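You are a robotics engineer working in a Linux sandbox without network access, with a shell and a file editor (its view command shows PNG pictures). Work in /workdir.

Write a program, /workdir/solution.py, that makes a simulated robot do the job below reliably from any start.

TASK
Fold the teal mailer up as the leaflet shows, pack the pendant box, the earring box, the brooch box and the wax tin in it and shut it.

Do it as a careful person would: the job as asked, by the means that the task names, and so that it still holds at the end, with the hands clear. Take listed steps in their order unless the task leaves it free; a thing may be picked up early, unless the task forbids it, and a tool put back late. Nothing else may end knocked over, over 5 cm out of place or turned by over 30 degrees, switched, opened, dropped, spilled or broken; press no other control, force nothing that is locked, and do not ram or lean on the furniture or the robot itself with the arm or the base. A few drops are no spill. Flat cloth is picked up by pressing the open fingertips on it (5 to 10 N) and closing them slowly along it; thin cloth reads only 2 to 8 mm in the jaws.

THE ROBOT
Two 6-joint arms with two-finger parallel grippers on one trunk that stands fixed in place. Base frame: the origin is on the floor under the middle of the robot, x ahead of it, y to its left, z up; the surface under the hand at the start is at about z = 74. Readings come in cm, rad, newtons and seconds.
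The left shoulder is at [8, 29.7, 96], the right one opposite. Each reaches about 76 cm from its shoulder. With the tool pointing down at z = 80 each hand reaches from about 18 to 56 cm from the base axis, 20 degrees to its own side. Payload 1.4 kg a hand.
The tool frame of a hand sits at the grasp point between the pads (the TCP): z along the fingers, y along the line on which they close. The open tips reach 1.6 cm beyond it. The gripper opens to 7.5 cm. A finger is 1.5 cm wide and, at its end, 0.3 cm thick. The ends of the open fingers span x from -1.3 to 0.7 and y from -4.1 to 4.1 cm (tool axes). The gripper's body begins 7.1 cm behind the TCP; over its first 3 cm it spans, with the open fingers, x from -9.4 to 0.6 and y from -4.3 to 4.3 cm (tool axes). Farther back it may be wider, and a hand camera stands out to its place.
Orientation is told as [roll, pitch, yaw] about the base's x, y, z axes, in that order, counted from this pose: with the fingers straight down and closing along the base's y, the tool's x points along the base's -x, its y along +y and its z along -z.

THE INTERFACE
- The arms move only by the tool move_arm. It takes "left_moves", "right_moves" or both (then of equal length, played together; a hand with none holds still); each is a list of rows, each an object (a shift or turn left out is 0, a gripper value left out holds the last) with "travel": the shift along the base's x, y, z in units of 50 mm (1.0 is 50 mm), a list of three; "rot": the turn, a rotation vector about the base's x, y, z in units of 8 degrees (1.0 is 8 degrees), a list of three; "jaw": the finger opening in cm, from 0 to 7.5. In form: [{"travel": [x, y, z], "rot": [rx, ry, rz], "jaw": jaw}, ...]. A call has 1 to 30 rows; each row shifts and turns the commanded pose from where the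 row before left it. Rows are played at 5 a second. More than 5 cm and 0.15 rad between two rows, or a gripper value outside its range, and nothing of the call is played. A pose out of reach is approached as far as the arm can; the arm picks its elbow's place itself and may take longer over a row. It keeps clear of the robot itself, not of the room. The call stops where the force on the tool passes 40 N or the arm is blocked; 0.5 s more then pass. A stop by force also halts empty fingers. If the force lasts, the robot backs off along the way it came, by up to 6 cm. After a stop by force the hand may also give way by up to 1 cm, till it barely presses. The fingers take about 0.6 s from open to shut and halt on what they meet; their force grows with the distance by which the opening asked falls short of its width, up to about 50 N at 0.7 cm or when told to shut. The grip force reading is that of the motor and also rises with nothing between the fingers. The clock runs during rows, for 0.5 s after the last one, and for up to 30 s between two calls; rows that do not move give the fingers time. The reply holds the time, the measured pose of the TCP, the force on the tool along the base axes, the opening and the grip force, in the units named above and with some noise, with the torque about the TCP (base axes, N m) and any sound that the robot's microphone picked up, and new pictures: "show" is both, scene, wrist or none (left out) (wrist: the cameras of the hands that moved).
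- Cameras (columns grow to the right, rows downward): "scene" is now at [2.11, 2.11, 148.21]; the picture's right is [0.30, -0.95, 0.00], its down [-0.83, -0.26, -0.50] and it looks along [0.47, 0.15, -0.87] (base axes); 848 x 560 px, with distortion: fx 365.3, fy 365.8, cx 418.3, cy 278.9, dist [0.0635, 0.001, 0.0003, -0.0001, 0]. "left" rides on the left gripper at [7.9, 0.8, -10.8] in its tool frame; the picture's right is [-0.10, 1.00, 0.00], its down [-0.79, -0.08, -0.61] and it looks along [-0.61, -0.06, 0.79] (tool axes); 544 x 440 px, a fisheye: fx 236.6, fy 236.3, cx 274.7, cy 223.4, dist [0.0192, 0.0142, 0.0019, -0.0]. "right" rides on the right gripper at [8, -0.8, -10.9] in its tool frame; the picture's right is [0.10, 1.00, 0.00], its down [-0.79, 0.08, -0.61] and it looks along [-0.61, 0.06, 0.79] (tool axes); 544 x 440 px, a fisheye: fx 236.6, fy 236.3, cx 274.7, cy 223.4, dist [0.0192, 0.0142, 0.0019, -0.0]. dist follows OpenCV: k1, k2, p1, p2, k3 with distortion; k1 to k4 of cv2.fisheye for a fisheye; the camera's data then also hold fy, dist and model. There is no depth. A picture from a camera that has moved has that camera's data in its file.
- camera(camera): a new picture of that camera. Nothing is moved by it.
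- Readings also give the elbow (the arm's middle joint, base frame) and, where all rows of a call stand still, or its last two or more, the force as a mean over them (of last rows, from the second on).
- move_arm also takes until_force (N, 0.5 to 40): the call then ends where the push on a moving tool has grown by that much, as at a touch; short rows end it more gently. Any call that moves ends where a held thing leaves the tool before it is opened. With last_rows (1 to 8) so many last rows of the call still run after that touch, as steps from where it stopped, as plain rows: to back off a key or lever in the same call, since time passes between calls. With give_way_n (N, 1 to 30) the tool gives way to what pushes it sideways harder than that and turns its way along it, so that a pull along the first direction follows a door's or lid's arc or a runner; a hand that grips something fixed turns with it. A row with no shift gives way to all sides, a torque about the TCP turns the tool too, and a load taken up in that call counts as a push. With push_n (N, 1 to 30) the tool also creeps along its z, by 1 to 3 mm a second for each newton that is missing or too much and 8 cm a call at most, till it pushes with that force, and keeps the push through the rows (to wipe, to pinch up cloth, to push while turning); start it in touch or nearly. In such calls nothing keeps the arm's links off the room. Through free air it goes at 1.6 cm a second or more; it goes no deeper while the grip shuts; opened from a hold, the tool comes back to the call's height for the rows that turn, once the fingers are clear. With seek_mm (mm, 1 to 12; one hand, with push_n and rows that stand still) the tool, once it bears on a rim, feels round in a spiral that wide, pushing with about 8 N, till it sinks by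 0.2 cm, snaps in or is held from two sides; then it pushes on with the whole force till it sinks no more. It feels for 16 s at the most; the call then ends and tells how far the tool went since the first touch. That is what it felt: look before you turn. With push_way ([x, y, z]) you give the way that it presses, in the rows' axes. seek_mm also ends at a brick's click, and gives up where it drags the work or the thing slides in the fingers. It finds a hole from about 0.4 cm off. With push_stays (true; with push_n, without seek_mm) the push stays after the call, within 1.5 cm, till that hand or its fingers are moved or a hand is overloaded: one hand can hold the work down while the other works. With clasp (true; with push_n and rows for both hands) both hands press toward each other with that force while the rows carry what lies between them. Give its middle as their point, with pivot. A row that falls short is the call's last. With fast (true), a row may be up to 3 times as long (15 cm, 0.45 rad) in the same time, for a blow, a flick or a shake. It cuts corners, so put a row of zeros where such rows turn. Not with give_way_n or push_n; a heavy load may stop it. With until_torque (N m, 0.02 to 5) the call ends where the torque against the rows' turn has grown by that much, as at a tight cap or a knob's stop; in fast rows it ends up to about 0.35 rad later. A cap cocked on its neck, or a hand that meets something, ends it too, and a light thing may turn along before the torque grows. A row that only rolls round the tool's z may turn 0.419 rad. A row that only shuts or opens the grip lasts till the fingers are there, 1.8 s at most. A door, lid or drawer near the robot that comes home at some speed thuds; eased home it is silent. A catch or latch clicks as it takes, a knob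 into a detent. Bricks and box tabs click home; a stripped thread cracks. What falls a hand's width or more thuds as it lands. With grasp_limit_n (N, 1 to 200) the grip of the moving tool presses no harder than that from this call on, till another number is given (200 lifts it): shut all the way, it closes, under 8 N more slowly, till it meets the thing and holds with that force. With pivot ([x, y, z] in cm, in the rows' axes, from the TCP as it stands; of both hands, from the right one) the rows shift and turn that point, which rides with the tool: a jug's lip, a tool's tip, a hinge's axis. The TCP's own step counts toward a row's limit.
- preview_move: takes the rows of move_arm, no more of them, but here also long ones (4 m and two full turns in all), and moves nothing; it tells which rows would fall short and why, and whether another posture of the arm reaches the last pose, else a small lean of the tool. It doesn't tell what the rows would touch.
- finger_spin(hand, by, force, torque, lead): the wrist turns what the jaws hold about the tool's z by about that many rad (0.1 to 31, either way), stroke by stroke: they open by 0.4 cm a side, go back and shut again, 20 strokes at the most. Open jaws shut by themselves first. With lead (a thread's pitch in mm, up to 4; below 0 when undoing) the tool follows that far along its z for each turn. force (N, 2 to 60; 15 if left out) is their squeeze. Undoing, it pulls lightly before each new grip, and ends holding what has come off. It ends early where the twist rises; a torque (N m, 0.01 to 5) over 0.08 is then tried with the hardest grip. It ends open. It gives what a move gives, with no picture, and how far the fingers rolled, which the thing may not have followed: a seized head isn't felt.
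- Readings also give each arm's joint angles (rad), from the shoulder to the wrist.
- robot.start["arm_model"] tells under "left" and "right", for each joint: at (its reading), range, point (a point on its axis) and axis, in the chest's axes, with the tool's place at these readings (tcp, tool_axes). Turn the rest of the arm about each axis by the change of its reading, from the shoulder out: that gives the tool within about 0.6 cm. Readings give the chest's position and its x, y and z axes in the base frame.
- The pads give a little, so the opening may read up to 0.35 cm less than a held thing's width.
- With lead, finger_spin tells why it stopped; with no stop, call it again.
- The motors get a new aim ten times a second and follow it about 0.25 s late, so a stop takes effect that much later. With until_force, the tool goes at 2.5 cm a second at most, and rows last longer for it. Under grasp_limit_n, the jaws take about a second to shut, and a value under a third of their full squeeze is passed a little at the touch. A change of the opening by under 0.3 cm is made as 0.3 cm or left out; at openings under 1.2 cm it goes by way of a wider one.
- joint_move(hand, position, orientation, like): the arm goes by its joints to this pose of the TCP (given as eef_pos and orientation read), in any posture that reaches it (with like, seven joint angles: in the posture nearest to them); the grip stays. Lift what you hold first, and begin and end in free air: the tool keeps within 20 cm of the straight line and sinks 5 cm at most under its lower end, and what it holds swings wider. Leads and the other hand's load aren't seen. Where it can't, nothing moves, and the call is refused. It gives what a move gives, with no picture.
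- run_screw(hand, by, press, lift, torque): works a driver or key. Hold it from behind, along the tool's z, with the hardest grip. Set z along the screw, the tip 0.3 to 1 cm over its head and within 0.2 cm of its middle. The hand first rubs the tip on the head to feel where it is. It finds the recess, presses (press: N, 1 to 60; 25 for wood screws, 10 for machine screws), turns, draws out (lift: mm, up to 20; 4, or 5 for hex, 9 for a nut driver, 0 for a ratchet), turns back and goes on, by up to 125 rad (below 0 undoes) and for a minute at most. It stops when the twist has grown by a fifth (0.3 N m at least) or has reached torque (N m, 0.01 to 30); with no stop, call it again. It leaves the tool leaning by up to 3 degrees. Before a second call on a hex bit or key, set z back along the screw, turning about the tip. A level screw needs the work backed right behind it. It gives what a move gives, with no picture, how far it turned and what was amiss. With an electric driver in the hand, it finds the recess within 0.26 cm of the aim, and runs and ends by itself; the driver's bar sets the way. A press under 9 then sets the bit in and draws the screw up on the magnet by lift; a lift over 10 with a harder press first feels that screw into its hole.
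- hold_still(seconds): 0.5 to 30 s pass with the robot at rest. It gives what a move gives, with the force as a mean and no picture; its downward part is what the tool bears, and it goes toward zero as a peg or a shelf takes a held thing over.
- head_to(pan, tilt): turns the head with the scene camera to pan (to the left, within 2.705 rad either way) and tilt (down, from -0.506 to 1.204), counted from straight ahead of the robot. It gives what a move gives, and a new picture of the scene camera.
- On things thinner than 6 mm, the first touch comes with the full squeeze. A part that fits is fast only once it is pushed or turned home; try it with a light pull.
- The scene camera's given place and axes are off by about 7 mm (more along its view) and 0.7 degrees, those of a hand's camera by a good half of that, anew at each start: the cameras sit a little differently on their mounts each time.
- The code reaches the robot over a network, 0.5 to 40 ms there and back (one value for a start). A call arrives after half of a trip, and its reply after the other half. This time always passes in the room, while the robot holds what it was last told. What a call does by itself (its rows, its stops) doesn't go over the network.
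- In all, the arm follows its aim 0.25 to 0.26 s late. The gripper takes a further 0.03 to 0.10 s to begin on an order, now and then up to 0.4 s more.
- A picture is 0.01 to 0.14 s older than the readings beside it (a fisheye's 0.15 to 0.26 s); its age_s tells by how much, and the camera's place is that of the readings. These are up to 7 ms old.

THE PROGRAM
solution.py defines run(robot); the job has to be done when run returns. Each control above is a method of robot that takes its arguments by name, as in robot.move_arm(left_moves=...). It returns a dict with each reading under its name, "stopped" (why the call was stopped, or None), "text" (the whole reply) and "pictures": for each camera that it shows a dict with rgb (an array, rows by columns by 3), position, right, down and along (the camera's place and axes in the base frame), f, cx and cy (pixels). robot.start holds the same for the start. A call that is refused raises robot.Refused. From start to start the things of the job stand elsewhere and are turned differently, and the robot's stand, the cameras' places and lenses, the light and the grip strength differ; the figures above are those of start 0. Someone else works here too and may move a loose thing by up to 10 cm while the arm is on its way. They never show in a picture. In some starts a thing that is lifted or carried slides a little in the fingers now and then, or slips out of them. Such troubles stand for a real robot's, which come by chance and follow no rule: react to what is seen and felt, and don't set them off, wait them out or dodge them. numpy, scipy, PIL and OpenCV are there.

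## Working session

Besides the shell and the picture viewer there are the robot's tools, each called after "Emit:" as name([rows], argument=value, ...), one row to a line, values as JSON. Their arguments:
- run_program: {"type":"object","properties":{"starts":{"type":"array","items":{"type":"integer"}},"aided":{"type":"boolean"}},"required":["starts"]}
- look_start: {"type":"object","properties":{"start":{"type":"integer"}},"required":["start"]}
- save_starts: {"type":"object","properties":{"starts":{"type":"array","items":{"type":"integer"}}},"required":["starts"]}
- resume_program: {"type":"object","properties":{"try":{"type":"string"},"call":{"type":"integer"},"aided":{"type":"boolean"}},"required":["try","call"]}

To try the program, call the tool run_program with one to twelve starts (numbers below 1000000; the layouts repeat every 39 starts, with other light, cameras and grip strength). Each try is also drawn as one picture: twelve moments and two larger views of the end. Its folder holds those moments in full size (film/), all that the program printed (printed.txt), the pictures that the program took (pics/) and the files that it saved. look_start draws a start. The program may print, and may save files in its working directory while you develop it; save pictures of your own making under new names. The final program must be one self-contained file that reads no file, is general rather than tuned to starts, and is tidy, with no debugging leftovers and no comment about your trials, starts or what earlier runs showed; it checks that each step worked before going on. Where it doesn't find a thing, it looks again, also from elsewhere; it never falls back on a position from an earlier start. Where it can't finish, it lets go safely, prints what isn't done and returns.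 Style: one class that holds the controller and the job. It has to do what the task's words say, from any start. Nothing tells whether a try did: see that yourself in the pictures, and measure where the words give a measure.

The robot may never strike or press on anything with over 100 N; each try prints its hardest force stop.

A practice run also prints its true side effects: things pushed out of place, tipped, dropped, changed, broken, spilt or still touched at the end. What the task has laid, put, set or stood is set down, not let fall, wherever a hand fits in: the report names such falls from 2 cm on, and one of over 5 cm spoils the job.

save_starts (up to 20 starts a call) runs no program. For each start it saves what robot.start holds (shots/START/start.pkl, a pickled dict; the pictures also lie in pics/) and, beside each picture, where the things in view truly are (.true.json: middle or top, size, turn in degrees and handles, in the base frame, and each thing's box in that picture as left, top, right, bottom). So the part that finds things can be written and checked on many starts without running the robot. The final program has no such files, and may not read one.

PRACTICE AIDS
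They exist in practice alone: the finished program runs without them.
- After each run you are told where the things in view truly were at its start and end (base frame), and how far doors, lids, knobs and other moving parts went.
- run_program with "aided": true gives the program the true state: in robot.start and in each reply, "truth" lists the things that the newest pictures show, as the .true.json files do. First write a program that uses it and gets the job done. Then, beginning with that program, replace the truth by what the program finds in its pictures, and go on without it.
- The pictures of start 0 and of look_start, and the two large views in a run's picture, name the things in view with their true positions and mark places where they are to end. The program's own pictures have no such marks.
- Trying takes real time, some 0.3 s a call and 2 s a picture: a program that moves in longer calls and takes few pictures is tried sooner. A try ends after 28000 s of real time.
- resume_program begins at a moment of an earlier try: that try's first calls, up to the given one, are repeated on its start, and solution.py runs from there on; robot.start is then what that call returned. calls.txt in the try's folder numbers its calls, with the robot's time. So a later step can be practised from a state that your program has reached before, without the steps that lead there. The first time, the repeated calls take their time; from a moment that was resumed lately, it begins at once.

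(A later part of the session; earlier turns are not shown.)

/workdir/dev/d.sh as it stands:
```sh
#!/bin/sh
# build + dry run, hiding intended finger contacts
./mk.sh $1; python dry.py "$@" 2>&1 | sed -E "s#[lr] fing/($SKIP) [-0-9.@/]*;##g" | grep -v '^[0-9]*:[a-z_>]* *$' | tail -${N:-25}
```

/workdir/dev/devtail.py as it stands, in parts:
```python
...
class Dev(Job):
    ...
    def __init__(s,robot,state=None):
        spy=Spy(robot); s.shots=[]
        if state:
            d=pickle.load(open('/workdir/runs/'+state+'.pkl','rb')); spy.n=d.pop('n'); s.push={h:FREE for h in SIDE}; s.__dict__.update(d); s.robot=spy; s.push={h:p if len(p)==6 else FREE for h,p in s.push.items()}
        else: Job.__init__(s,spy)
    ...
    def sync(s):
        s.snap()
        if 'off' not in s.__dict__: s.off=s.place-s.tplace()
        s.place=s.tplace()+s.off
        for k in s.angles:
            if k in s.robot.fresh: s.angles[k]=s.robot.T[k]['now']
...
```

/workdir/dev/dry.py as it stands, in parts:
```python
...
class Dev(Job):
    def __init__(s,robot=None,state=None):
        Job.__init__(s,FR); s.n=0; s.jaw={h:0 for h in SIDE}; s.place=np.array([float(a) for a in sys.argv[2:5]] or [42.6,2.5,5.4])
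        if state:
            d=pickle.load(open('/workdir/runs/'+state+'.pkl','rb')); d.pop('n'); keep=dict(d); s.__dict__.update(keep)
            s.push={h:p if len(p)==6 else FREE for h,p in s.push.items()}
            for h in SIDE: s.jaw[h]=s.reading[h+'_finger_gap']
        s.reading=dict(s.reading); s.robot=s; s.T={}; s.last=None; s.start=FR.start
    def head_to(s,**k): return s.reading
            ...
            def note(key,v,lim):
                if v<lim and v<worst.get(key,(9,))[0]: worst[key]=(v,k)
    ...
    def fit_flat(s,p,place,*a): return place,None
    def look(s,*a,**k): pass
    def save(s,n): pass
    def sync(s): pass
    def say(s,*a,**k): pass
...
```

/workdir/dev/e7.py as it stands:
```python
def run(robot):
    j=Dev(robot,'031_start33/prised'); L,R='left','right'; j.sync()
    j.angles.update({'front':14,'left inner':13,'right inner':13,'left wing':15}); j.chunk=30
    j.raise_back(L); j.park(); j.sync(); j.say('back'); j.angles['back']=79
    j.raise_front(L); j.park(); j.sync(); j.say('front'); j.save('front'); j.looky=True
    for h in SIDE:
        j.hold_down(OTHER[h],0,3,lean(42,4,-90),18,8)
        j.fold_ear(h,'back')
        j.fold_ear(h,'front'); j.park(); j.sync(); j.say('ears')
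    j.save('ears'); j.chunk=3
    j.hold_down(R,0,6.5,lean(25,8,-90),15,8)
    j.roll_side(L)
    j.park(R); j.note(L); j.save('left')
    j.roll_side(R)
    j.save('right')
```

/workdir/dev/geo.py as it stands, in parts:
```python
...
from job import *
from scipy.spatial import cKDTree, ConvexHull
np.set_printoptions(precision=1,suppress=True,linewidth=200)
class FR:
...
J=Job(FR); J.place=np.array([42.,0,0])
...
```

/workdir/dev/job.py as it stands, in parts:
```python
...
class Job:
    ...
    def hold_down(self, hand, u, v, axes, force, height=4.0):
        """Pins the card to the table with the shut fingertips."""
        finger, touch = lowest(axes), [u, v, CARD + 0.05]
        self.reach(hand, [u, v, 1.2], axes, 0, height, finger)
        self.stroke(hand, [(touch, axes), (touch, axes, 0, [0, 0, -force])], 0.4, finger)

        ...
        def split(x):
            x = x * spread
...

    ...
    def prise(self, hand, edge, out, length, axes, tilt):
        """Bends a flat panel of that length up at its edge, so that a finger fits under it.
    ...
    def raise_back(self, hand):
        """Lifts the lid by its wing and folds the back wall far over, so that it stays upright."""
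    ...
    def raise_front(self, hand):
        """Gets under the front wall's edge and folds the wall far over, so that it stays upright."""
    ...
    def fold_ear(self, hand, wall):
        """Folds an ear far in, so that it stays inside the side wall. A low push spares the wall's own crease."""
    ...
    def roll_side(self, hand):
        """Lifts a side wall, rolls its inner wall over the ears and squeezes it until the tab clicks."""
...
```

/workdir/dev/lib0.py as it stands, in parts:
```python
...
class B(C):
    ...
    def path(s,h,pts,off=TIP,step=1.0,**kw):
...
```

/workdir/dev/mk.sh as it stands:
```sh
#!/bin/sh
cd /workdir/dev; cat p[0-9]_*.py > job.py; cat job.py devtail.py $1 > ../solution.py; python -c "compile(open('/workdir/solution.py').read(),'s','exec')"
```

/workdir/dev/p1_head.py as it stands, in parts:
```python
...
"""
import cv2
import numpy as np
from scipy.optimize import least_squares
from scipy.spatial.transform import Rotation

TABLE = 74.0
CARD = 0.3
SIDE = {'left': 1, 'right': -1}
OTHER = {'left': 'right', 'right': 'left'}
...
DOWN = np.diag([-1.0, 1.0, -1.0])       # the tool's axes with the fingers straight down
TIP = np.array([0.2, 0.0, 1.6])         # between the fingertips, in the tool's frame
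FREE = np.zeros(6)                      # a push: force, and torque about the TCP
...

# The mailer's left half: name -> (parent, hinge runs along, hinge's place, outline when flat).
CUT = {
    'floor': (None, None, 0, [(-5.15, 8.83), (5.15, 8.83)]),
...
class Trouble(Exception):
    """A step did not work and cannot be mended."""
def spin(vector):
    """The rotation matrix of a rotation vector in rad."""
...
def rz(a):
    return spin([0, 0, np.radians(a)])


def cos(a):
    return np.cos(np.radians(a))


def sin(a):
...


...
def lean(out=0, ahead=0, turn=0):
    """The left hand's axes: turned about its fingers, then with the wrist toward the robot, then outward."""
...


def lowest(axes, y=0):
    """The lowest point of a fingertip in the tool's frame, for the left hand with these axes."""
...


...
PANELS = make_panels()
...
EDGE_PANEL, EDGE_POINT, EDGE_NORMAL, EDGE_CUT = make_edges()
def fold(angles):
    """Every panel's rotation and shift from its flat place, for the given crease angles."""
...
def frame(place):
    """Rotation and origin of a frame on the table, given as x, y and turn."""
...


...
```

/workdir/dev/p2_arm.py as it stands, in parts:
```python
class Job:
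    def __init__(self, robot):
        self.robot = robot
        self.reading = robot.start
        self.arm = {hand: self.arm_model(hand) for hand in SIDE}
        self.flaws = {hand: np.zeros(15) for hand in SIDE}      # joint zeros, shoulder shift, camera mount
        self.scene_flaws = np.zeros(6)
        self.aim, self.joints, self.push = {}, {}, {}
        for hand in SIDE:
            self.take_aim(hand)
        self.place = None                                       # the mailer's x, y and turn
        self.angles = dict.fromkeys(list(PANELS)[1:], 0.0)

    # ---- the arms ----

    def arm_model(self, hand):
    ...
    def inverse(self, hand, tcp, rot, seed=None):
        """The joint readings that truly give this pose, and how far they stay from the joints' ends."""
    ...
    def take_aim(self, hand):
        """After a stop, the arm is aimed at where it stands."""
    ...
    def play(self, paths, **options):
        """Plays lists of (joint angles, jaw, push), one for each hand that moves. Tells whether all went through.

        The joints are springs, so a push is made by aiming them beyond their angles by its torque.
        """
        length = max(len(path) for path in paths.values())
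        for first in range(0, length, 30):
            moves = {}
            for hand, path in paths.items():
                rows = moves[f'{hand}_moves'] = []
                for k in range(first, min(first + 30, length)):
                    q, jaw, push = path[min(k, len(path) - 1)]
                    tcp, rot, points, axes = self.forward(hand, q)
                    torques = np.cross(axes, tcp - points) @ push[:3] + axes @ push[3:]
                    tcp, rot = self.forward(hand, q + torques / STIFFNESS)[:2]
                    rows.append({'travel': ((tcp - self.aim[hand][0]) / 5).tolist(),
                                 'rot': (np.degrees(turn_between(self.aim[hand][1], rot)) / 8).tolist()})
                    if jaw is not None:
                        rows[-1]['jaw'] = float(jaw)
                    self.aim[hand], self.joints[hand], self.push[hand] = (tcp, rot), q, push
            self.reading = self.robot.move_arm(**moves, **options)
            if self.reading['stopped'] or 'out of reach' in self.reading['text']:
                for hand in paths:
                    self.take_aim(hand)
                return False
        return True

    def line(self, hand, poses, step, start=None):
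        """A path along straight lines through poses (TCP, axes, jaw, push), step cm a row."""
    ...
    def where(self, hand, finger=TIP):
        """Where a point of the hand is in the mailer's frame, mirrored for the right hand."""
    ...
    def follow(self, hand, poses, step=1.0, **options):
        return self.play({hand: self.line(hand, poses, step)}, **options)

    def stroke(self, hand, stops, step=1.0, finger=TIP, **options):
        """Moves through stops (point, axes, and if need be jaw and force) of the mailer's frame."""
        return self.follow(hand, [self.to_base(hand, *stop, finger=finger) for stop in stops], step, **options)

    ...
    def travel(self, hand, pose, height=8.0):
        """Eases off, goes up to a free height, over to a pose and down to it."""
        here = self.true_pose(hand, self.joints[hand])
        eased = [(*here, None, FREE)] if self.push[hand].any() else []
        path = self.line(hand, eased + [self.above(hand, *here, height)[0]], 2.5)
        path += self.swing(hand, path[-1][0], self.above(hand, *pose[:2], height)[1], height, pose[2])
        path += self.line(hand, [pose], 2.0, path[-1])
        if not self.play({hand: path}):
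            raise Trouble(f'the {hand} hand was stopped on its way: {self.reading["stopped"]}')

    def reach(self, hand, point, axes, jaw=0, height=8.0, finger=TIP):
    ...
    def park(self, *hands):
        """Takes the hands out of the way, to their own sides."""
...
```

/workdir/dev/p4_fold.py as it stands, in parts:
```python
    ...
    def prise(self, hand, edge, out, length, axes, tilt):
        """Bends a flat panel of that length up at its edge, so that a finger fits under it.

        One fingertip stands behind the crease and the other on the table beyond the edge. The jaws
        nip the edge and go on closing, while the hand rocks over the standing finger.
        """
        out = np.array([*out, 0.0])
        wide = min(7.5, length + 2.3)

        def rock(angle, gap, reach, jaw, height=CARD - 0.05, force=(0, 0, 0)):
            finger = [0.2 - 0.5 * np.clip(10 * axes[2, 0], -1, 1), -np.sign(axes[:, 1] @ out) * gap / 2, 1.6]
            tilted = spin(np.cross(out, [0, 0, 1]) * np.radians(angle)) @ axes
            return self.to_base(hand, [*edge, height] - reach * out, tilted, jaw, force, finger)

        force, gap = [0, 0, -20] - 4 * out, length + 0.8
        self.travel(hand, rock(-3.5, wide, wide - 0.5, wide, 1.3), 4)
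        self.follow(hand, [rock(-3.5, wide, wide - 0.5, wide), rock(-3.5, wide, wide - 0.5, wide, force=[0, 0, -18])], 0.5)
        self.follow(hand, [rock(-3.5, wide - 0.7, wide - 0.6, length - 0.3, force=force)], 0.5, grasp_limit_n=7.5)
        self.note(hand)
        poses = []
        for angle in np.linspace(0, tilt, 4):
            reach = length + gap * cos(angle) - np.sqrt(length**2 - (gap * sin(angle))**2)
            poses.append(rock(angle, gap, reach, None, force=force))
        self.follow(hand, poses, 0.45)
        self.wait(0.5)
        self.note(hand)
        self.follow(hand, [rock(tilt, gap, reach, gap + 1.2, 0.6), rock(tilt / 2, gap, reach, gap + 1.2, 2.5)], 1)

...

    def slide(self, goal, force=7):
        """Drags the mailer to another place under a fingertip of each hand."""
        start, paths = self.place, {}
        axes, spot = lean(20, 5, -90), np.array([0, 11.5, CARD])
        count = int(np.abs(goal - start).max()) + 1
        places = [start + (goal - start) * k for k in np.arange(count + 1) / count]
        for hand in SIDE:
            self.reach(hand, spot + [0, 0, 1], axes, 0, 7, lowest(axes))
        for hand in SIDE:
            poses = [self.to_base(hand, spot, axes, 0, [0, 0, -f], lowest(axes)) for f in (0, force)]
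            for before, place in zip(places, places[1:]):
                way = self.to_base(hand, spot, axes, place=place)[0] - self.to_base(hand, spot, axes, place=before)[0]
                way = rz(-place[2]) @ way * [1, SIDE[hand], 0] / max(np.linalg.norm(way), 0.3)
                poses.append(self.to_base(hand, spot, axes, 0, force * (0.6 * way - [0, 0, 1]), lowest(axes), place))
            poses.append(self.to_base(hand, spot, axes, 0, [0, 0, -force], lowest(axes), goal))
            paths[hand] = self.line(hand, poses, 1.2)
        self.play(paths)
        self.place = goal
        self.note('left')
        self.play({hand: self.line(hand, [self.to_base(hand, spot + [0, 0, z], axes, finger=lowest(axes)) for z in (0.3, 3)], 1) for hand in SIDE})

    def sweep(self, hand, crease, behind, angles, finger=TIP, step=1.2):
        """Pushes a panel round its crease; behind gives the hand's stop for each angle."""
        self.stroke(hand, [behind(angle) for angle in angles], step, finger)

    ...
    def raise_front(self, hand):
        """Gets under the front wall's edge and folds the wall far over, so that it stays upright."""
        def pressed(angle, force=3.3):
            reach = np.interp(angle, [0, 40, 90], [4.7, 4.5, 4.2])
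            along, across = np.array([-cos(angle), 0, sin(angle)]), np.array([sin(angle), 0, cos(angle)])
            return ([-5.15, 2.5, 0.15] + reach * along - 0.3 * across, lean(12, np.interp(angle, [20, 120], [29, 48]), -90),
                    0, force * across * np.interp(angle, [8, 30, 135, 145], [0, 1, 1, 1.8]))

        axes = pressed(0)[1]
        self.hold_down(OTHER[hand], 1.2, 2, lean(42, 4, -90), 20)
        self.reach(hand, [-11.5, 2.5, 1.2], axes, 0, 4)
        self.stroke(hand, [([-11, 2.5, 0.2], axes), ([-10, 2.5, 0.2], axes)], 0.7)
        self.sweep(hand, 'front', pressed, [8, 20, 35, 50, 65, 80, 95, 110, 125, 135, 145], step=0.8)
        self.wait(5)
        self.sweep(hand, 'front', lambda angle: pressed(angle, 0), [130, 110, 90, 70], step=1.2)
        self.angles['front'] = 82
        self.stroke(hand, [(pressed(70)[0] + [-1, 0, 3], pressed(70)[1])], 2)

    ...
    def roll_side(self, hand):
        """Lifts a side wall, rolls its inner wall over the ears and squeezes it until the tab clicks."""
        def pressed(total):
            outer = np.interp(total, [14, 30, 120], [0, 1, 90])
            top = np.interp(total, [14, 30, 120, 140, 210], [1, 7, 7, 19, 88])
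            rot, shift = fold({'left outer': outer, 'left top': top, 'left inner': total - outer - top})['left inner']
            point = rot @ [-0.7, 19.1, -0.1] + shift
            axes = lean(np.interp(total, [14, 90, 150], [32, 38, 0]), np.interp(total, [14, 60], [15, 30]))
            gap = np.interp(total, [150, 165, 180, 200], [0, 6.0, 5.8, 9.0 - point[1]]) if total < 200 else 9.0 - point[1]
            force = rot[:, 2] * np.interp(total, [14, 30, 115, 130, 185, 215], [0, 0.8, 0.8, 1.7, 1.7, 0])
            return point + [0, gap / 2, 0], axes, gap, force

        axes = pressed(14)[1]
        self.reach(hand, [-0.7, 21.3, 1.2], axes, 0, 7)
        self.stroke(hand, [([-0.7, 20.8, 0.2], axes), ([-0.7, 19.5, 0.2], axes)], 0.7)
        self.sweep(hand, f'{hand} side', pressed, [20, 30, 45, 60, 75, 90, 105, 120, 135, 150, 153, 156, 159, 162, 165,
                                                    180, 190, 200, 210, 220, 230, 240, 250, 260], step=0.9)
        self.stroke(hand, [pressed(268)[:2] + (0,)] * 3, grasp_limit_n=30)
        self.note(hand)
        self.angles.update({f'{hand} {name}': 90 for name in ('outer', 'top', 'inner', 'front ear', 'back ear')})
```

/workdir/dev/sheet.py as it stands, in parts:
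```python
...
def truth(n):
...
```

```bash
cd /workdir/dev; git mv 2>/dev/null; mv p4_fold.py p6_fold.py; python - <<'E'
s=open('p6_fold.py').read()
i=s.index("    def slide("); k=s.index("    def sweep(")
s=s[:i]+s[k:]
s=s.replace("[([-11, 2.5, 0.2], axes), ([-10, 2.5, 0.2], axes)]","[([-11, 2.5, 0.5], axes), ([-10.2, 2.5, 0.5], axes)]")
s=s.replace("[([-0.7, 20.8, 0.2], axes), ([-0.7, 19.5, 0.2], axes)]","[([-0.7, 20.8, 0.55], axes), ([-0.7, 19.6, 0.55], axes)]")
open('p6_fold.py','w').write(s)
s=open('p2_arm.py').read()
s=s.replace("""            if self.reading['stopped'] or 'out of reach' in self.reading['text']:
                for hand in paths:
                    self.take_aim(hand)
                return False
        return True
""","""            if self.reading['stopped'] or 'out of reach' in self.reading['text']:
                for hand in SIDE if self.reading['stopped'] else paths:
                    self.take_aim(hand)
                raise Trouble(f'a move was cut short ({self.reading["stopped"] or "out of reach"})')
""").replace("one for each hand that moves. Tells whether all went through.","one for each hand that moves.")
s=s.replace("""        if not self.play({hand: path}):
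            raise Trouble(f'the {hand} hand was stopped on its way: {self.reading["stopped"]}')
""","        self.play({hand: path})\n").replace("return self.play({hand: self.line(hand, poses, step)}","self.play({hand: self.line(hand, poses, step)}").replace("        return self.follow(hand,","        self.follow(hand,")
s=s.replace("""        self.angles = dict.fromkeys(list(PANELS)[1:], 0.0)
""","""        self.angles = dict.fromkeys(list(PANELS)[1:], 0.0)
        self.things = {}                                        # name -> x, y and turn
        self.leaflet = np.zeros((0, 3))                         # points along its foot
""")
open('p2_arm.py','w').write(s)
s=open('p1_head.py').read()
s+='''
def card_points(angles):
    """The points along all the card's edges in the mailer's frame, for the given crease angles."""
    points = EDGE_POINT + [0, 0, CARD / 2]
    for name, (rot, shift) in fold(angles).items():
        points[EDGE_PANEL == name] = points[EDGE_PANEL == name] @ rot.T + shift
    return points


def grazes(pose, points, margin):
    """Whether a hand in this pose comes that near to any of the points."""
    x, y, z = ((points - pose[0]) @ pose[1]).T
    depth = TIP[2] - z
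    wide = np.where(depth > 7, 4.5, (pose[2] or 0) / 2 + 0.25 + 0.25 * depth)
    hand = ((depth > -margin) & (depth < 26) & (x < 0.7 + margin) & (np.abs(y) < wide + margin)
            & (-x < np.minimum(0.3 + 1.2 * depth, 9.5) + margin))
    return (hand | (np.linalg.norm([x - 8, y, z + 11], axis=0) < 2.5 + margin)).any()

'''
open('p1_head.py','w').write(s)
open('p5_move.py','w').write('''
    # ---- shifting the mailer ----

    def obstacles(self):
        """Points on the leaflet and on the things that lie about."""
        points = [self.leaflet + [0, 0, z] for z in range(0, 21, 3)]
        for x, y, _ in self.things.values():
            points.append([(x + 2.6 * cos(a), y + 2.6 * sin(a), TABLE + 1.8) for a in range(0, 360, 45)])
        return np.vstack(points)

    def pushes(self, goal):
        """Pushes at the card's edges, the most useful first: the fingertip's way, and where the mailer ends."""
        card = card_points(self.angles)
        rot, origin = frame(self.place)
        middle = card[:, :2].mean(0)
        radius = 0.9 * np.sqrt(((card[:, :2] - middle)**2).sum(1).mean())
        low = EDGE_CUT & (card[:, 2] < 0.5)
        rim, outward = card[low, :2], EDGE_NORMAL[low, :2]
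        roomy = cKDTree(card[:, :2]).query(rim + 1.2 * outward)[0] > 1.1
        beside = [cKDTree(rim).query(rim + side * outward[:, ::-1] * [1, -1])[0] < 0.3 for side in (-1, 1)]
        foot = cKDTree(np.vstack([self.obstacles()[:, :2], [[1e3, 0]]]))
        target = frame(goal)[0][:2, :2] @ middle + goal[:2]
        options = []
        for point, normal in zip(*(a[roomy & beside[0] & beside[1]][::3] for a in (rim, outward))):
            for slant in (-12, 0, 12):
                force, arm = -rz(slant)[:2, :2] @ normal, point - middle
                rate = np.degrees(arm[0] * force[1] - arm[1] * force[0]) / radius**2
                at, turn = rot[:2, :2] @ middle + origin[:2], self.place[2]
                way, crowding = [rot[:2, :2] @ (point + k * normal) + origin[:2] for k in (1.2, 0.3)], 0
                for _ in range(min(14, int(45 / (0.7 * abs(rate) + 1e-3)))):
                    at, turn = at + 0.7 * rz(turn + 0.35 * rate)[:2, :2] @ force, turn + 0.7 * rate
                    axes = rz(turn)[:2, :2]
                    way = way + [at + axes @ (arm + 0.3 * normal)]
                    room = foot.query((card[::6, :2] - middle) @ axes.T + at)[0].min()
                    crowding += max(0, 1.5 - room)**2
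                    miss = np.sum((at - target)**2) + (radius * np.radians((turn - goal[2] + 180) % 360 - 180))**2
                    options.append((np.sqrt(miss) + 3 * crowding, np.array(way), np.r_[at - axes @ middle, turn]))
        return [option[1:] for option in sorted(options, key=lambda option: option[0])]

    def pusher(self, way):
        """A hand and its poses for drawing a fingertip along a way on the table, or None.

        The fingers trail the wrist, since a fingertip that points ahead jams on the table.
        """
        rot, origin = frame(self.place)
        card = card_points(self.angles)
        raised = card[card[:, 2] > 0.5] @ rot.T + origin
        heading = np.r_[way[-1] - way[1], 0] / np.linalg.norm(way[-1] - way[1])
        for hand in sorted(SIDE, key=lambda hand: -SIDE[hand] * way[:, 1].mean()):
            away = np.r_[way.mean(0) - self.arm[hand]['point'][0][:2], 0]
            for back in (0, 15, 28, 38):
                tilt = 12 * heading - back * away / np.linalg.norm(away)
                if tilt @ heading < 6 or np.linalg.norm(tilt) > 42:
                    continue
                axes = spin(np.radians(np.cross([0, 0, 1], tilt))) @ rz(np.degrees(np.arctan2(away[1], away[0]))) @ DOWN
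                poses = [(np.r_[point, TABLE - 0.05] - axes @ lowest(axes), axes, 0, FREE) for point in way]
                ends = [poses[0], poses[-1]]
                if (all(self.inverse(hand, *pose[:2])[1] > 0.06 and pose[0][0] > 22 and not grazes(pose, self.obstacles(), 1.2)
                        for pose in ends) and not grazes(poses[0], raised, 2)):
                    return hand, poses
        return None

    def shove(self, goal, slack=(1.2, 2, 4)):
        """Pushes the mailer by its edges to a place."""
        for _ in range(24):
            if (np.abs((self.place - goal + 180) % 360 - 180) < slack).all():
                return
            for way, end in self.pushes(goal)[:400]:
                if (found := self.pusher(way)):
                    break
            else:
                break
            hand, poses = found
            self.travel(hand, (poses[0][0] + [0, 0, 1], *poses[0][1:]), 8)
            self.follow(hand, poses + [(poses[-2][0] + [0, 0, 1], *poses[-1][1:])], 0.7)
            self.place = end
            self.park(hand)
            self.look()
        raise Trouble('the mailer could not be pushed to where it can be folded')
''')
s=open('p1_head.py').read()
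s=s.replace("from scipy.spatial.transform","from scipy.spatial import cKDTree\nfrom scipy.spatial.transform")
open('p1_head.py','w').write(s)
s=open('devtail.py').read()
s=s.replace("s.push={h:FREE for h in SIDE}; s.__dict__.update(d);","s.push={h:FREE for h in SIDE}; s.things={}; s.leaflet=np.zeros((0,3)); s.__dict__.update(d);")
s+='''    def look(s,*a,**k):
        was=s.place.copy(); s.sync(); print('  look: expected',was.round(1),'is',s.place.round(1))
'''
open('devtail.py','w').write(s)
E
cat > /tmp/s5.py <<'E'
import sys,time; sys.path.insert(0,'/workdir/dev')
from geo import *; from sheet import truth
rng=np.random.default_rng(0)
def sim(n,goal,angles={},start=None):
    m=truth(n)['teal mailer']; J.place=np.array([*m['centre'][:2],(m['yaw']+270)%360-180]) if start is None else np.array(start,float); J.angles=angles; s=''
    for k in range(20):
        if (np.abs((J.place-goal+180)%360-180)<(1.2,2,4)).all(): return f'{k} {s}'
        for i,(way,end) in enumerate(J.pushes(goal)[:400]):
            if (f:=J.pusher(way)): break
        else: return 'STUCK '+s
        L=np.linalg.norm(np.diff(way[1:],axis=0),axis=1).sum(); d=rng.normal()*.7*L; r=rz(d)[:2,:2]
        J.place=np.r_[way[-1]+r@(end[:2]-way[-1])+rng.normal(size=2)*.3,end[2]+d]; s+=f' {f[0][0]}{i}:{L:.0f}'
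    return 'LONG '+s
t=time.time()
for n in(0,2,8,10,13,17,29,34,38): print(n,sim(n,np.array([min(41,{8:33,10:33,17:31}.get(n,41)),0,0])),round(time.time()-t))
for x in(31,36,38.4,44): print(x,sim(0,np.array([41,0,0]),{'back':80},[x,0,3]))
E
./mk.sh e7.py; python /tmp/s5.py
```

```text
0 2  l0:8 l0:3 0
2 2  r0:8 r0:3 1
8 4  r2:12 l0:15 r37:4 r0:3 2
10 7  l137:20 l39:14 l0:15 r142:9 l35:3 r126:3 l7:5 7
13 4  r0:11 r0:10 l0:6 l0:2 8
17 4  l4:12 l7:4 l117:3 r0:3 9
29 8  r45:20 r173:10 r128:22 r41:12 r62:13 l0:15 l0:10 l0:4 35
34 4  r0:22 r0:22 r0:15 l33:6 38
38 3  l3:21 r7:13 l0:5 39
31 STUCK 
36 1  l0:5
38.4 1  l0:3
44 11  r30:1 r22:2 l9:2 l12:1 r11:1 l7:1 r19:1 l16:1 r11:1 l4:2 r0:2
```

```bash
cd /workdir/dev; python - <<'E'
s=open('p5_move.py').read()
i=s.index("            for back in (0, 15"); k=s.index("        return None")
s=s[:i]+'''            bearing = np.degrees(np.arctan2(away[1], away[0]))
            for back, turn in product((0, 15, 28, 38), (0, 35, -35)):
                tilt = 12 * heading - back * away / np.linalg.norm(away)
                axes = spin(np.radians(np.cross([0, 0, 1], tilt))) @ rz(bearing + turn) @ DOWN
                poses = [(np.r_[point, TABLE - 0.05] - axes @ lowest(axes), axes, 0, FREE) for point in way]
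                if (tilt @ heading > 6 and np.linalg.norm(tilt) < 42 and not grazes(poses[0], raised, 1.5)
                        and all(self.can_reach(hand, pose, obstacles) for pose in (poses[0], poses[-1]))):
                    return hand, poses
'''+s[k:]
s=s.replace("        heading = np.r_","        obstacles = self.obstacles()\n        heading = np.r_")
s=s.replace('''    def pushes(self''','''    def can_reach(self, hand, pose, obstacles):
        wrist = pose[0] - 20 * pose[1][:, 2]
        return (np.linalg.norm(wrist - self.arm[hand]['point'][1]) < 58 and not grazes(pose, obstacles, 1.2)
                and not grazes(pose, PLATE, 2.5) and self.inverse(hand, *pose[:2])[1] > 0.06)

    def pushes(self''')
open('p5_move.py','w').write(s)
s=open('p1_head.py').read()
s=s.replace("import cv2\n","from itertools import product\n\nimport cv2\n",1)
s=s.replace("\n# The mailer's left half","PLATE = np.array([(16.5, y, z) for y in range(-40, 41, 2) for z in (81.5, 84, 87)])     # the robot's own front edge\n\n# The mailer's left half")
open('p1_head.py','w').write(s)
s=open('dry.py').read()
s=s.replace("s.robot=s; s.T={}","s.__dict__.setdefault('things',{}); s.__dict__.setdefault('leaflet',np.zeros((0,3))); s.robot=s; s.T={}")
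open('dry.py','w').write(s)
E
cat > e7.py <<'E'
def run(robot):
    j=Dev(robot,'021_start33/cal'); L,R='left','right'; j.sync(); j.chunk=30
    j.shove(np.array([36.,0,0]))
    j.prise(L,(16.3,12.13),(0,1),4.5,lean(0,35,0),24); j.angles['left wing']=15; j.sync()
    j.raise_back(L); j.park(); j.sync(); j.say('back'); j.angles['back']=79
    j.shove(np.array([41.5,0,0])); j.save('back')
    j.prise(R,(-10.5,4),(-1,0),5.35,lean(15,0,-90),29); j.angles['front']=14; j.park(R); j.sync()
    j.raise_front(L); j.park(); j.sync(); j.say('front'); j.save('front'); j.looky=True
    for h in SIDE:
        j.hold_down(OTHER[h],0,3,lean(42,4,-90),18,8)
        j.fold_ear(h,'back')
        j.fold_ear(h,'front'); j.park(); j.sync(); j.say('ears')
    j.looky=False
    for h in SIDE:
        j.prise(h,(-2.5,19.97),(0,1),5.0,lean(0,20,0),32); j.angles[h+' inner']=13; j.park(h); j.sync()
    j.save('ears'); j.chunk=3; j.looky=True
    j.hold_down(R,0,6.5,lean(25,8,-90),15,8)
    j.roll_side(L)
    j.park(R); j.note(L); j.save('left')
    j.roll_side(R)
    j.save('right')
E
SKIP="lid|left inner|right inner|left outer|right outer|left top|right top|left wing" ./d.sh e7.py; python /tmp/s5.py; python -c "
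from geo import *
print(J.arm['left']['point'])"
```

```text
5:raise_back   l fB/plate 2.3@709/140; l fing/tuck 0.4@709/140;
7:prise r wrist/lid 0.4@683/79; r wrist/tuck -0.1@686/79;
8:raise_front l fing/front -0.1@726/79; LR fA/body 2.2@727/125; LR body/body 1.8@727/135;
15:prise l fing/left front ear -0.1@686/82; l fing/left back ear 0.1@686/82;
15:prise r fing/right back ear 0.1@686/82;
18:roll_side  r fing/right front ear 0.2@769/16; LR fB/fA 2.2@769/32;   l fing/left front ear -0.1@771/82;
19:park l fing/left front ear -0.1@394/90;   r fing/right front ear 0.2@394/90;
20:roll_side l fing/left front ear -0.1@767/90;       r fing/right front ear -0.1@771/82;
dry ok
0 2  l0:8 l0:3 0
2 2  r0:8 r0:3 1
8 3  r0:13 l0:12 r77:4 2
10 4  l137:20 l103:12 l0:13 r75:3 6
13 3  r0:11 r0:11 r0:2 6
17 2  l17:10 l0:8 8
29 4  r29:21 l39:20 l37:17 l0:4 12
34 6  r0:22 r0:22 r0:15 r1:11 r0:10 l0:4 14
38 3  l3:21 r1:20 r0:2 15
31 2  l349:9 r0:6
36 1  l0:5
38.4 1  l0:3
44 2  r3:4 l0:6
[[  6.   30.   91.9]
 [  7.6  31.2  96. ]
 [  9.3  32.3 122.3]
 [ 29.8  46.9 124.5]
 [ 33.1  49.2 117.1]
 [ 29.8  46.9 113.5]]
```

```bash
cd /workdir/dev; sed -i 's/(-10.5,4),(-1,0),5.35,lean(15,0,-90),29/(-10.5,6),(-1,0),5.35,lean(27,0,-90),29/; s/lean(0,20,0),32/lean(0,20,0),30/' e7.py; SKIP="lid|left inner|right inner|left outer|right outer|left top|right top|left wing" ./d.sh e7.py | grep prise
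```

```text
7:prise r wrist/lid 0.2@683/79; r wrist/tuck -0.1@686/79; r wrist/right wing 0.5@683/79;
15:prise l fing/left front ear -0.1@686/82; l fing/left back ear 0.1@686/82;
15:prise r fing/right back ear 0.1@686/82;
```

```bash
cd /workdir/dev; python - <<'E'
s=open('e7.py').read().split('\n')
k=[i for i,l in enumerate(s) if '(-10.5,6)' in l][0]; l=s.pop(k).replace('(-10.5,6)','(-10.5,4)').replace('lean(27,0','lean(15,0'); s.insert(3,l)
open('e7.py','w').write('\n'.join(s))
E
SKIP="lid|left inner|right inner|left outer|right outer|left top|right top|left wing" ./d.sh e7.py
```

```text
6:raise_back   l fB/plate 2.3@709/140; l fing/tuck 0.4@709/140;
7:shove l wrist/left wing 0.0@652/79; l body/left wing -0.1@652/79; l wrist/tuck 0.1@652/79; l wrist/lid 0.1@652/79; l fing/left back ear 0.0@652/79;  l body/lid 0.4@652/79; 
7:shove r wrist/right wing -0.0@652/79; r body/right wing -0.1@652/79; r fing/right back ear 0.2@652/79;
7:shove l wrist/left wing 0.1@652/79; l body/left wing -0.0@652/79; 
8:raise_front l fing/front -0.1@726/79; LR fA/body 2.2@727/125; LR body/body 1.8@727/135;
15:prise l fing/left front ear -0.1@686/82; l fing/left back ear 0.1@686/82;
15:prise r fing/right back ear 0.1@686/82;
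18:roll_side  r fing/right front ear 0.2@769/16; LR fB/fA 2.2@769/32;   l fing/left front ear -0.1@771/82;
19:park l fing/left front ear -0.1@394/90;   r fing/right front ear 0.2@394/90;
20:roll_side l fing/left front ear -0.1@767/90;       r fing/right front ear -0.1@771/82;
dry ok
```

```bash
cd /workdir/dev; ls -la; cat e7.py; cat devtail.py
```

```text
total 184
drwxr-xr-x 2 agent agent  4096 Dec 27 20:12 .
drwxr-xr-x 7 agent agent  4096 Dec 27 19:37 ..
-rw-r--r-- 1 agent agent  1603 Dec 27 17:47 cam.py
-rwxr-xr-x 1 agent agent   192 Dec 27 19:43 d.sh
-rw-r--r-- 1 agent agent  4909 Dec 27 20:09 devtail.py
-rw-r--r-- 1 agent agent  4968 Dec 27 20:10 dry.py
-rw-r--r-- 1 agent agent  1473 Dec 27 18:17 e1.py
-rw-r--r-- 1 agent agent  1619 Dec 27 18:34 e2.py
-rw-r--r-- 1 agent agent   739 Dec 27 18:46 e3.py
-rw-r--r-- 1 agent agent  1102 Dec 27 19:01 e4.py
-rw-r--r-- 1 agent agent   803 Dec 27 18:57 e5.py
-rw-r--r-- 1 agent agent  1722 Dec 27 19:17 e6.py
-rw-r--r-- 1 agent agent  1024 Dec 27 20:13 e7.py
-rw-r--r-- 1 agent agent   216 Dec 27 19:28 e8.py
-rw-r--r-- 1 agent agent  5567 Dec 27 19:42 geo.py
-rw-r--r-- 1 agent agent 40717 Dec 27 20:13 job.py
-rw-r--r-- 1 agent agent  1786 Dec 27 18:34 kin.py
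-rw-r--r-- 1 agent agent  3942 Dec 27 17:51 lib0.py
-rwxr-xr-x 1 agent agent   164 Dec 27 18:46 mk.sh
-rw-r--r-- 1 agent agent  8056 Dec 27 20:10 p1_head.py
-rw-r--r-- 1 agent agent 10938 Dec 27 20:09 p2_arm.py
-rw-r--r-- 1 agent agent  9942 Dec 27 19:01 p3_cal.py
-rw-r--r-- 1 agent agent  4756 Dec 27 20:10 p5_move.py
-rw-r--r-- 1 agent agent  7025 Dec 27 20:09 p6_fold.py
-rw-r--r-- 1 agent agent  1535 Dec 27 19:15 sheet.py
-rw-r--r-- 1 agent agent  1213 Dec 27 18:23 vis0.py
-rw-r--r-- 1 agent agent  3168 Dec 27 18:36 vis1.py
def run(robot):
    j=Dev(robot,'021_start33/cal'); L,R='left','right'; j.sync(); j.chunk=30
    j.shove(np.array([36.,0,0]))
    j.prise(R,(-10.5,4),(-1,0),5.35,lean(15,0,-90),29); j.angles['front']=14; j.park(R); j.sync()
    j.prise(L,(16.3,12.13),(0,1),4.5,lean(0,35,0),24); j.angles['left wing']=15; j.sync()
    j.raise_back(L); j.park(); j.sync(); j.say('back'); j.angles['back']=79
    j.shove(np.array([41.5,0,0])); j.save('back')
    j.raise_front(L); j.park(); j.sync(); j.say('front'); j.save('front'); j.looky=True
    for h in SIDE:
        j.hold_down(OTHER[h],0,3,lean(42,4,-90),18,8)
        j.fold_ear(h,'back')
        j.fold_ear(h,'front'); j.park(); j.sync(); j.say('ears')
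    j.looky=False
    for h in SIDE:
        j.prise(h,(-2.5,19.97),(0,1),5.0,lean(0,20,0),30); j.angles[h+' inner']=13; j.park(h); j.sync()
    j.save('ears'); j.chunk=3; j.looky=True
    j.hold_down(R,0,6.5,lean(25,8,-90),15,8)
    j.roll_side(L)
    j.park(R); j.note(L); j.save('left')
    j.roll_side(R)
    j.save('right')

import pickle, time, traceback
np.set_printoptions(precision=2, suppress=True, linewidth=200)
SHORT={'front wall':'front','back wall':'back','lid':'lid','tuck flap':'tuck'}
for _h in SIDE:
    for _a,_b in (('front ear',)*2,('back ear',)*2,('outer wall','outer'),('wall top','top'),('inner wall','inner'),('lid wing','wing')): SHORT[f'{_h} {_a}']=f'{_h} {_b}'
class Spy:
    def __init__(s,rb): s.rb=rb; s.start=rb.start; s.Refused=rb.Refused; s.n=0; s.T={}; s.fresh=set(); s.see(rb.start); s.log=[]
    def see(s,r):
        if 'truth' in r:
            s.fresh=set()
            for t in r['truth']:
                k=t['name'].replace('teal mailer ',''); k=SHORT.get(k,k); s.T[k]=t; s.fresh.add(k)
    def __getattr__(s,k):
        f=getattr(s.rb,k)
        def g(**kw):
            r=f(**kw); s.n+=1; s.see(r)
            if k!='preview_move':
                ex=[l[:150] for l in r['text'].split('\n') if l and not l.startswith(('stops so far','t:','left_','right_','chest','head','left joints','right joints'))] if k!='camera' else []
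                if ex or r['stopped']: print(f'  [{s.n}]',r['stopped'] or '',*ex)
            return r
        return g
class Dev(Job):
    KEEP=('arm','flaws','scene_flaws','aim','joints','place','angles')
    def __init__(s,robot,state=None):
        spy=Spy(robot); s.shots=[]
        if state:
            d=pickle.load(open('/workdir/runs/'+state+'.pkl','rb')); spy.n=d.pop('n'); s.push={h:FREE for h in SIDE}; s.things={}; s.leaflet=np.zeros((0,3)); s.__dict__.update(d); s.robot=spy; s.push={h:p if len(p)==6 else FREE for h,p in s.push.items()}
        else: Job.__init__(s,spy)
    def save(s,name):
        s.wait(0.5)
        d={k:v for k,v in s.__dict__.items() if k not in('robot','shots','fit')}; d['n']=s.robot.n
        d['reading']={k:v for k,v in s.reading.items() if k not in('pictures','truth')}
        pickle.dump(d,open(name+'.pkl','wb')); print('== saved',name,'call',s.robot.n,'t',s.reading['t'])
    def A(s,*names):
        T=s.robot.T; names=names or [k for k in PANELS if k in s.robot.fresh and abs(T[k].get('now',0))>0.6]
        return ' '.join(f"{k.replace('left ','L').replace('right ','R').replace(' ear','E')}={T[k]['now'] if k in s.robot.fresh else '?'}" for k in names if k in T)
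    def tplace(s):
        T=s.robot.T; m=T['teal mailer']; ang={k:T[k]['now'] for k in PANELS if k in T and 'now' in T[k]}; poses=fold(ang)
        A=[[0,0]];B=[m['centre'][:2]]
        C=s.__dict__.setdefault('CEN',{'front':(-7.82,0),'back':(7.81,0),'lid':(15.45,0),'tuck':(22.76,0),**{f'{h} {n}':(u,v*g) for h,g in SIDE.items() for n,u,v in(('outer',0,11.48),('top',0,14.47),('inner',0,17.4))}})
        for k,c in C.items():
            if k in s.robot.fresh and PANELS[k][0] in s.robot.fresh|{'floor'}: A.append((poses[k][0]@[*c,.15]+poses[k][1])[:2]); B.append(T[k]['centre'][:2])
        A=np.array(A);B=np.array(B); a=A-A.mean(0); b=B-B.mean(0)
        yaw=np.degrees(np.arctan2((a[:,0]*b[:,1]-a[:,1]*b[:,0]).sum(),(a*b).sum())) if len(A)>2 else m['yaw']+90
        return np.r_[m['centre'][:2],yaw]
    def say(s,tag,h=None,finger=TIP):
        o=f'{tag} [{s.robot.n}]'
        if h: o+=f" at {s.where(h,finger)} F {np.round(rz(-s.place[2])@s.reading[h+'_force']*[1,SIDE[h],1])} gap {s.reading[h+'_finger_gap']}"
        print(o,s.A(),'P',s.tplace().round(1) if 'teal mailer' in s.robot.T else '')
    def note(s,h):
        if s.__dict__.get('looky'): s.snap()
        T=s.robot.T; seen=s.__dict__.setdefault('seen',{})
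        ch=[k for k in PANELS if k in s.robot.fresh and 'now' in T[k] and abs(T[k]['now']-seen.get(k,0))>1.5]
        for k in ch: seen[k]=T[k]['now']
        o=OTHER[h]; hold=f" | hold {s.where(o).round(1)} {np.round(rz(-s.place[2])@s.reading[o+'_force']*[1,SIDE[o],1])}" if s.push[o].any() else ''
        m=T['teal mailer']
        print(f"  [{s.robot.n}] {h[0]} {s.where(h).round(1)} g{s.reading[h+'_finger_gap']:.1f}/{s.reading[h+'_gripper_force']:.0f}",s.A(*ch) if ch else '',hold,*m['centre'],m['yaw']+90)
    def sync(s):
        s.snap()
        if 'off' not in s.__dict__: s.off=s.place-s.tplace()
        s.place=s.tplace()+s.off
        for k in s.angles:
            if k in s.robot.fresh: s.angles[k]=s.robot.T[k]['now']
    def shot(s,name,cam='scene'):
        p=s.snap(cam); q={k:v for k,v in p.items() if k not in('teal','wood','card')}
        pickle.dump(dict(pic=q,T={k:s.robot.T[k] for k in s.robot.fresh},place=s.place,angles=dict(s.angles),hands={h:s.hand_pose(h) for h in SIDE}),open(f'shot_{name}.pkl','wb')); return p
    def sweep(s,h,crease,behind,angles,finger=TIP,step=1.2):
        n=s.__dict__.get('chunk',3)
        for i in range(0,len(angles),n):
            Job.sweep(s,h,crease,behind,angles[i:i+n],finger,step)
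            if angles[-1]>angles[0]: s.note(h)
    def look(s,*a,**k):
        was=s.place.copy(); s.sync(); print('  look: expected',was.round(1),'is',s.place.round(1))
```

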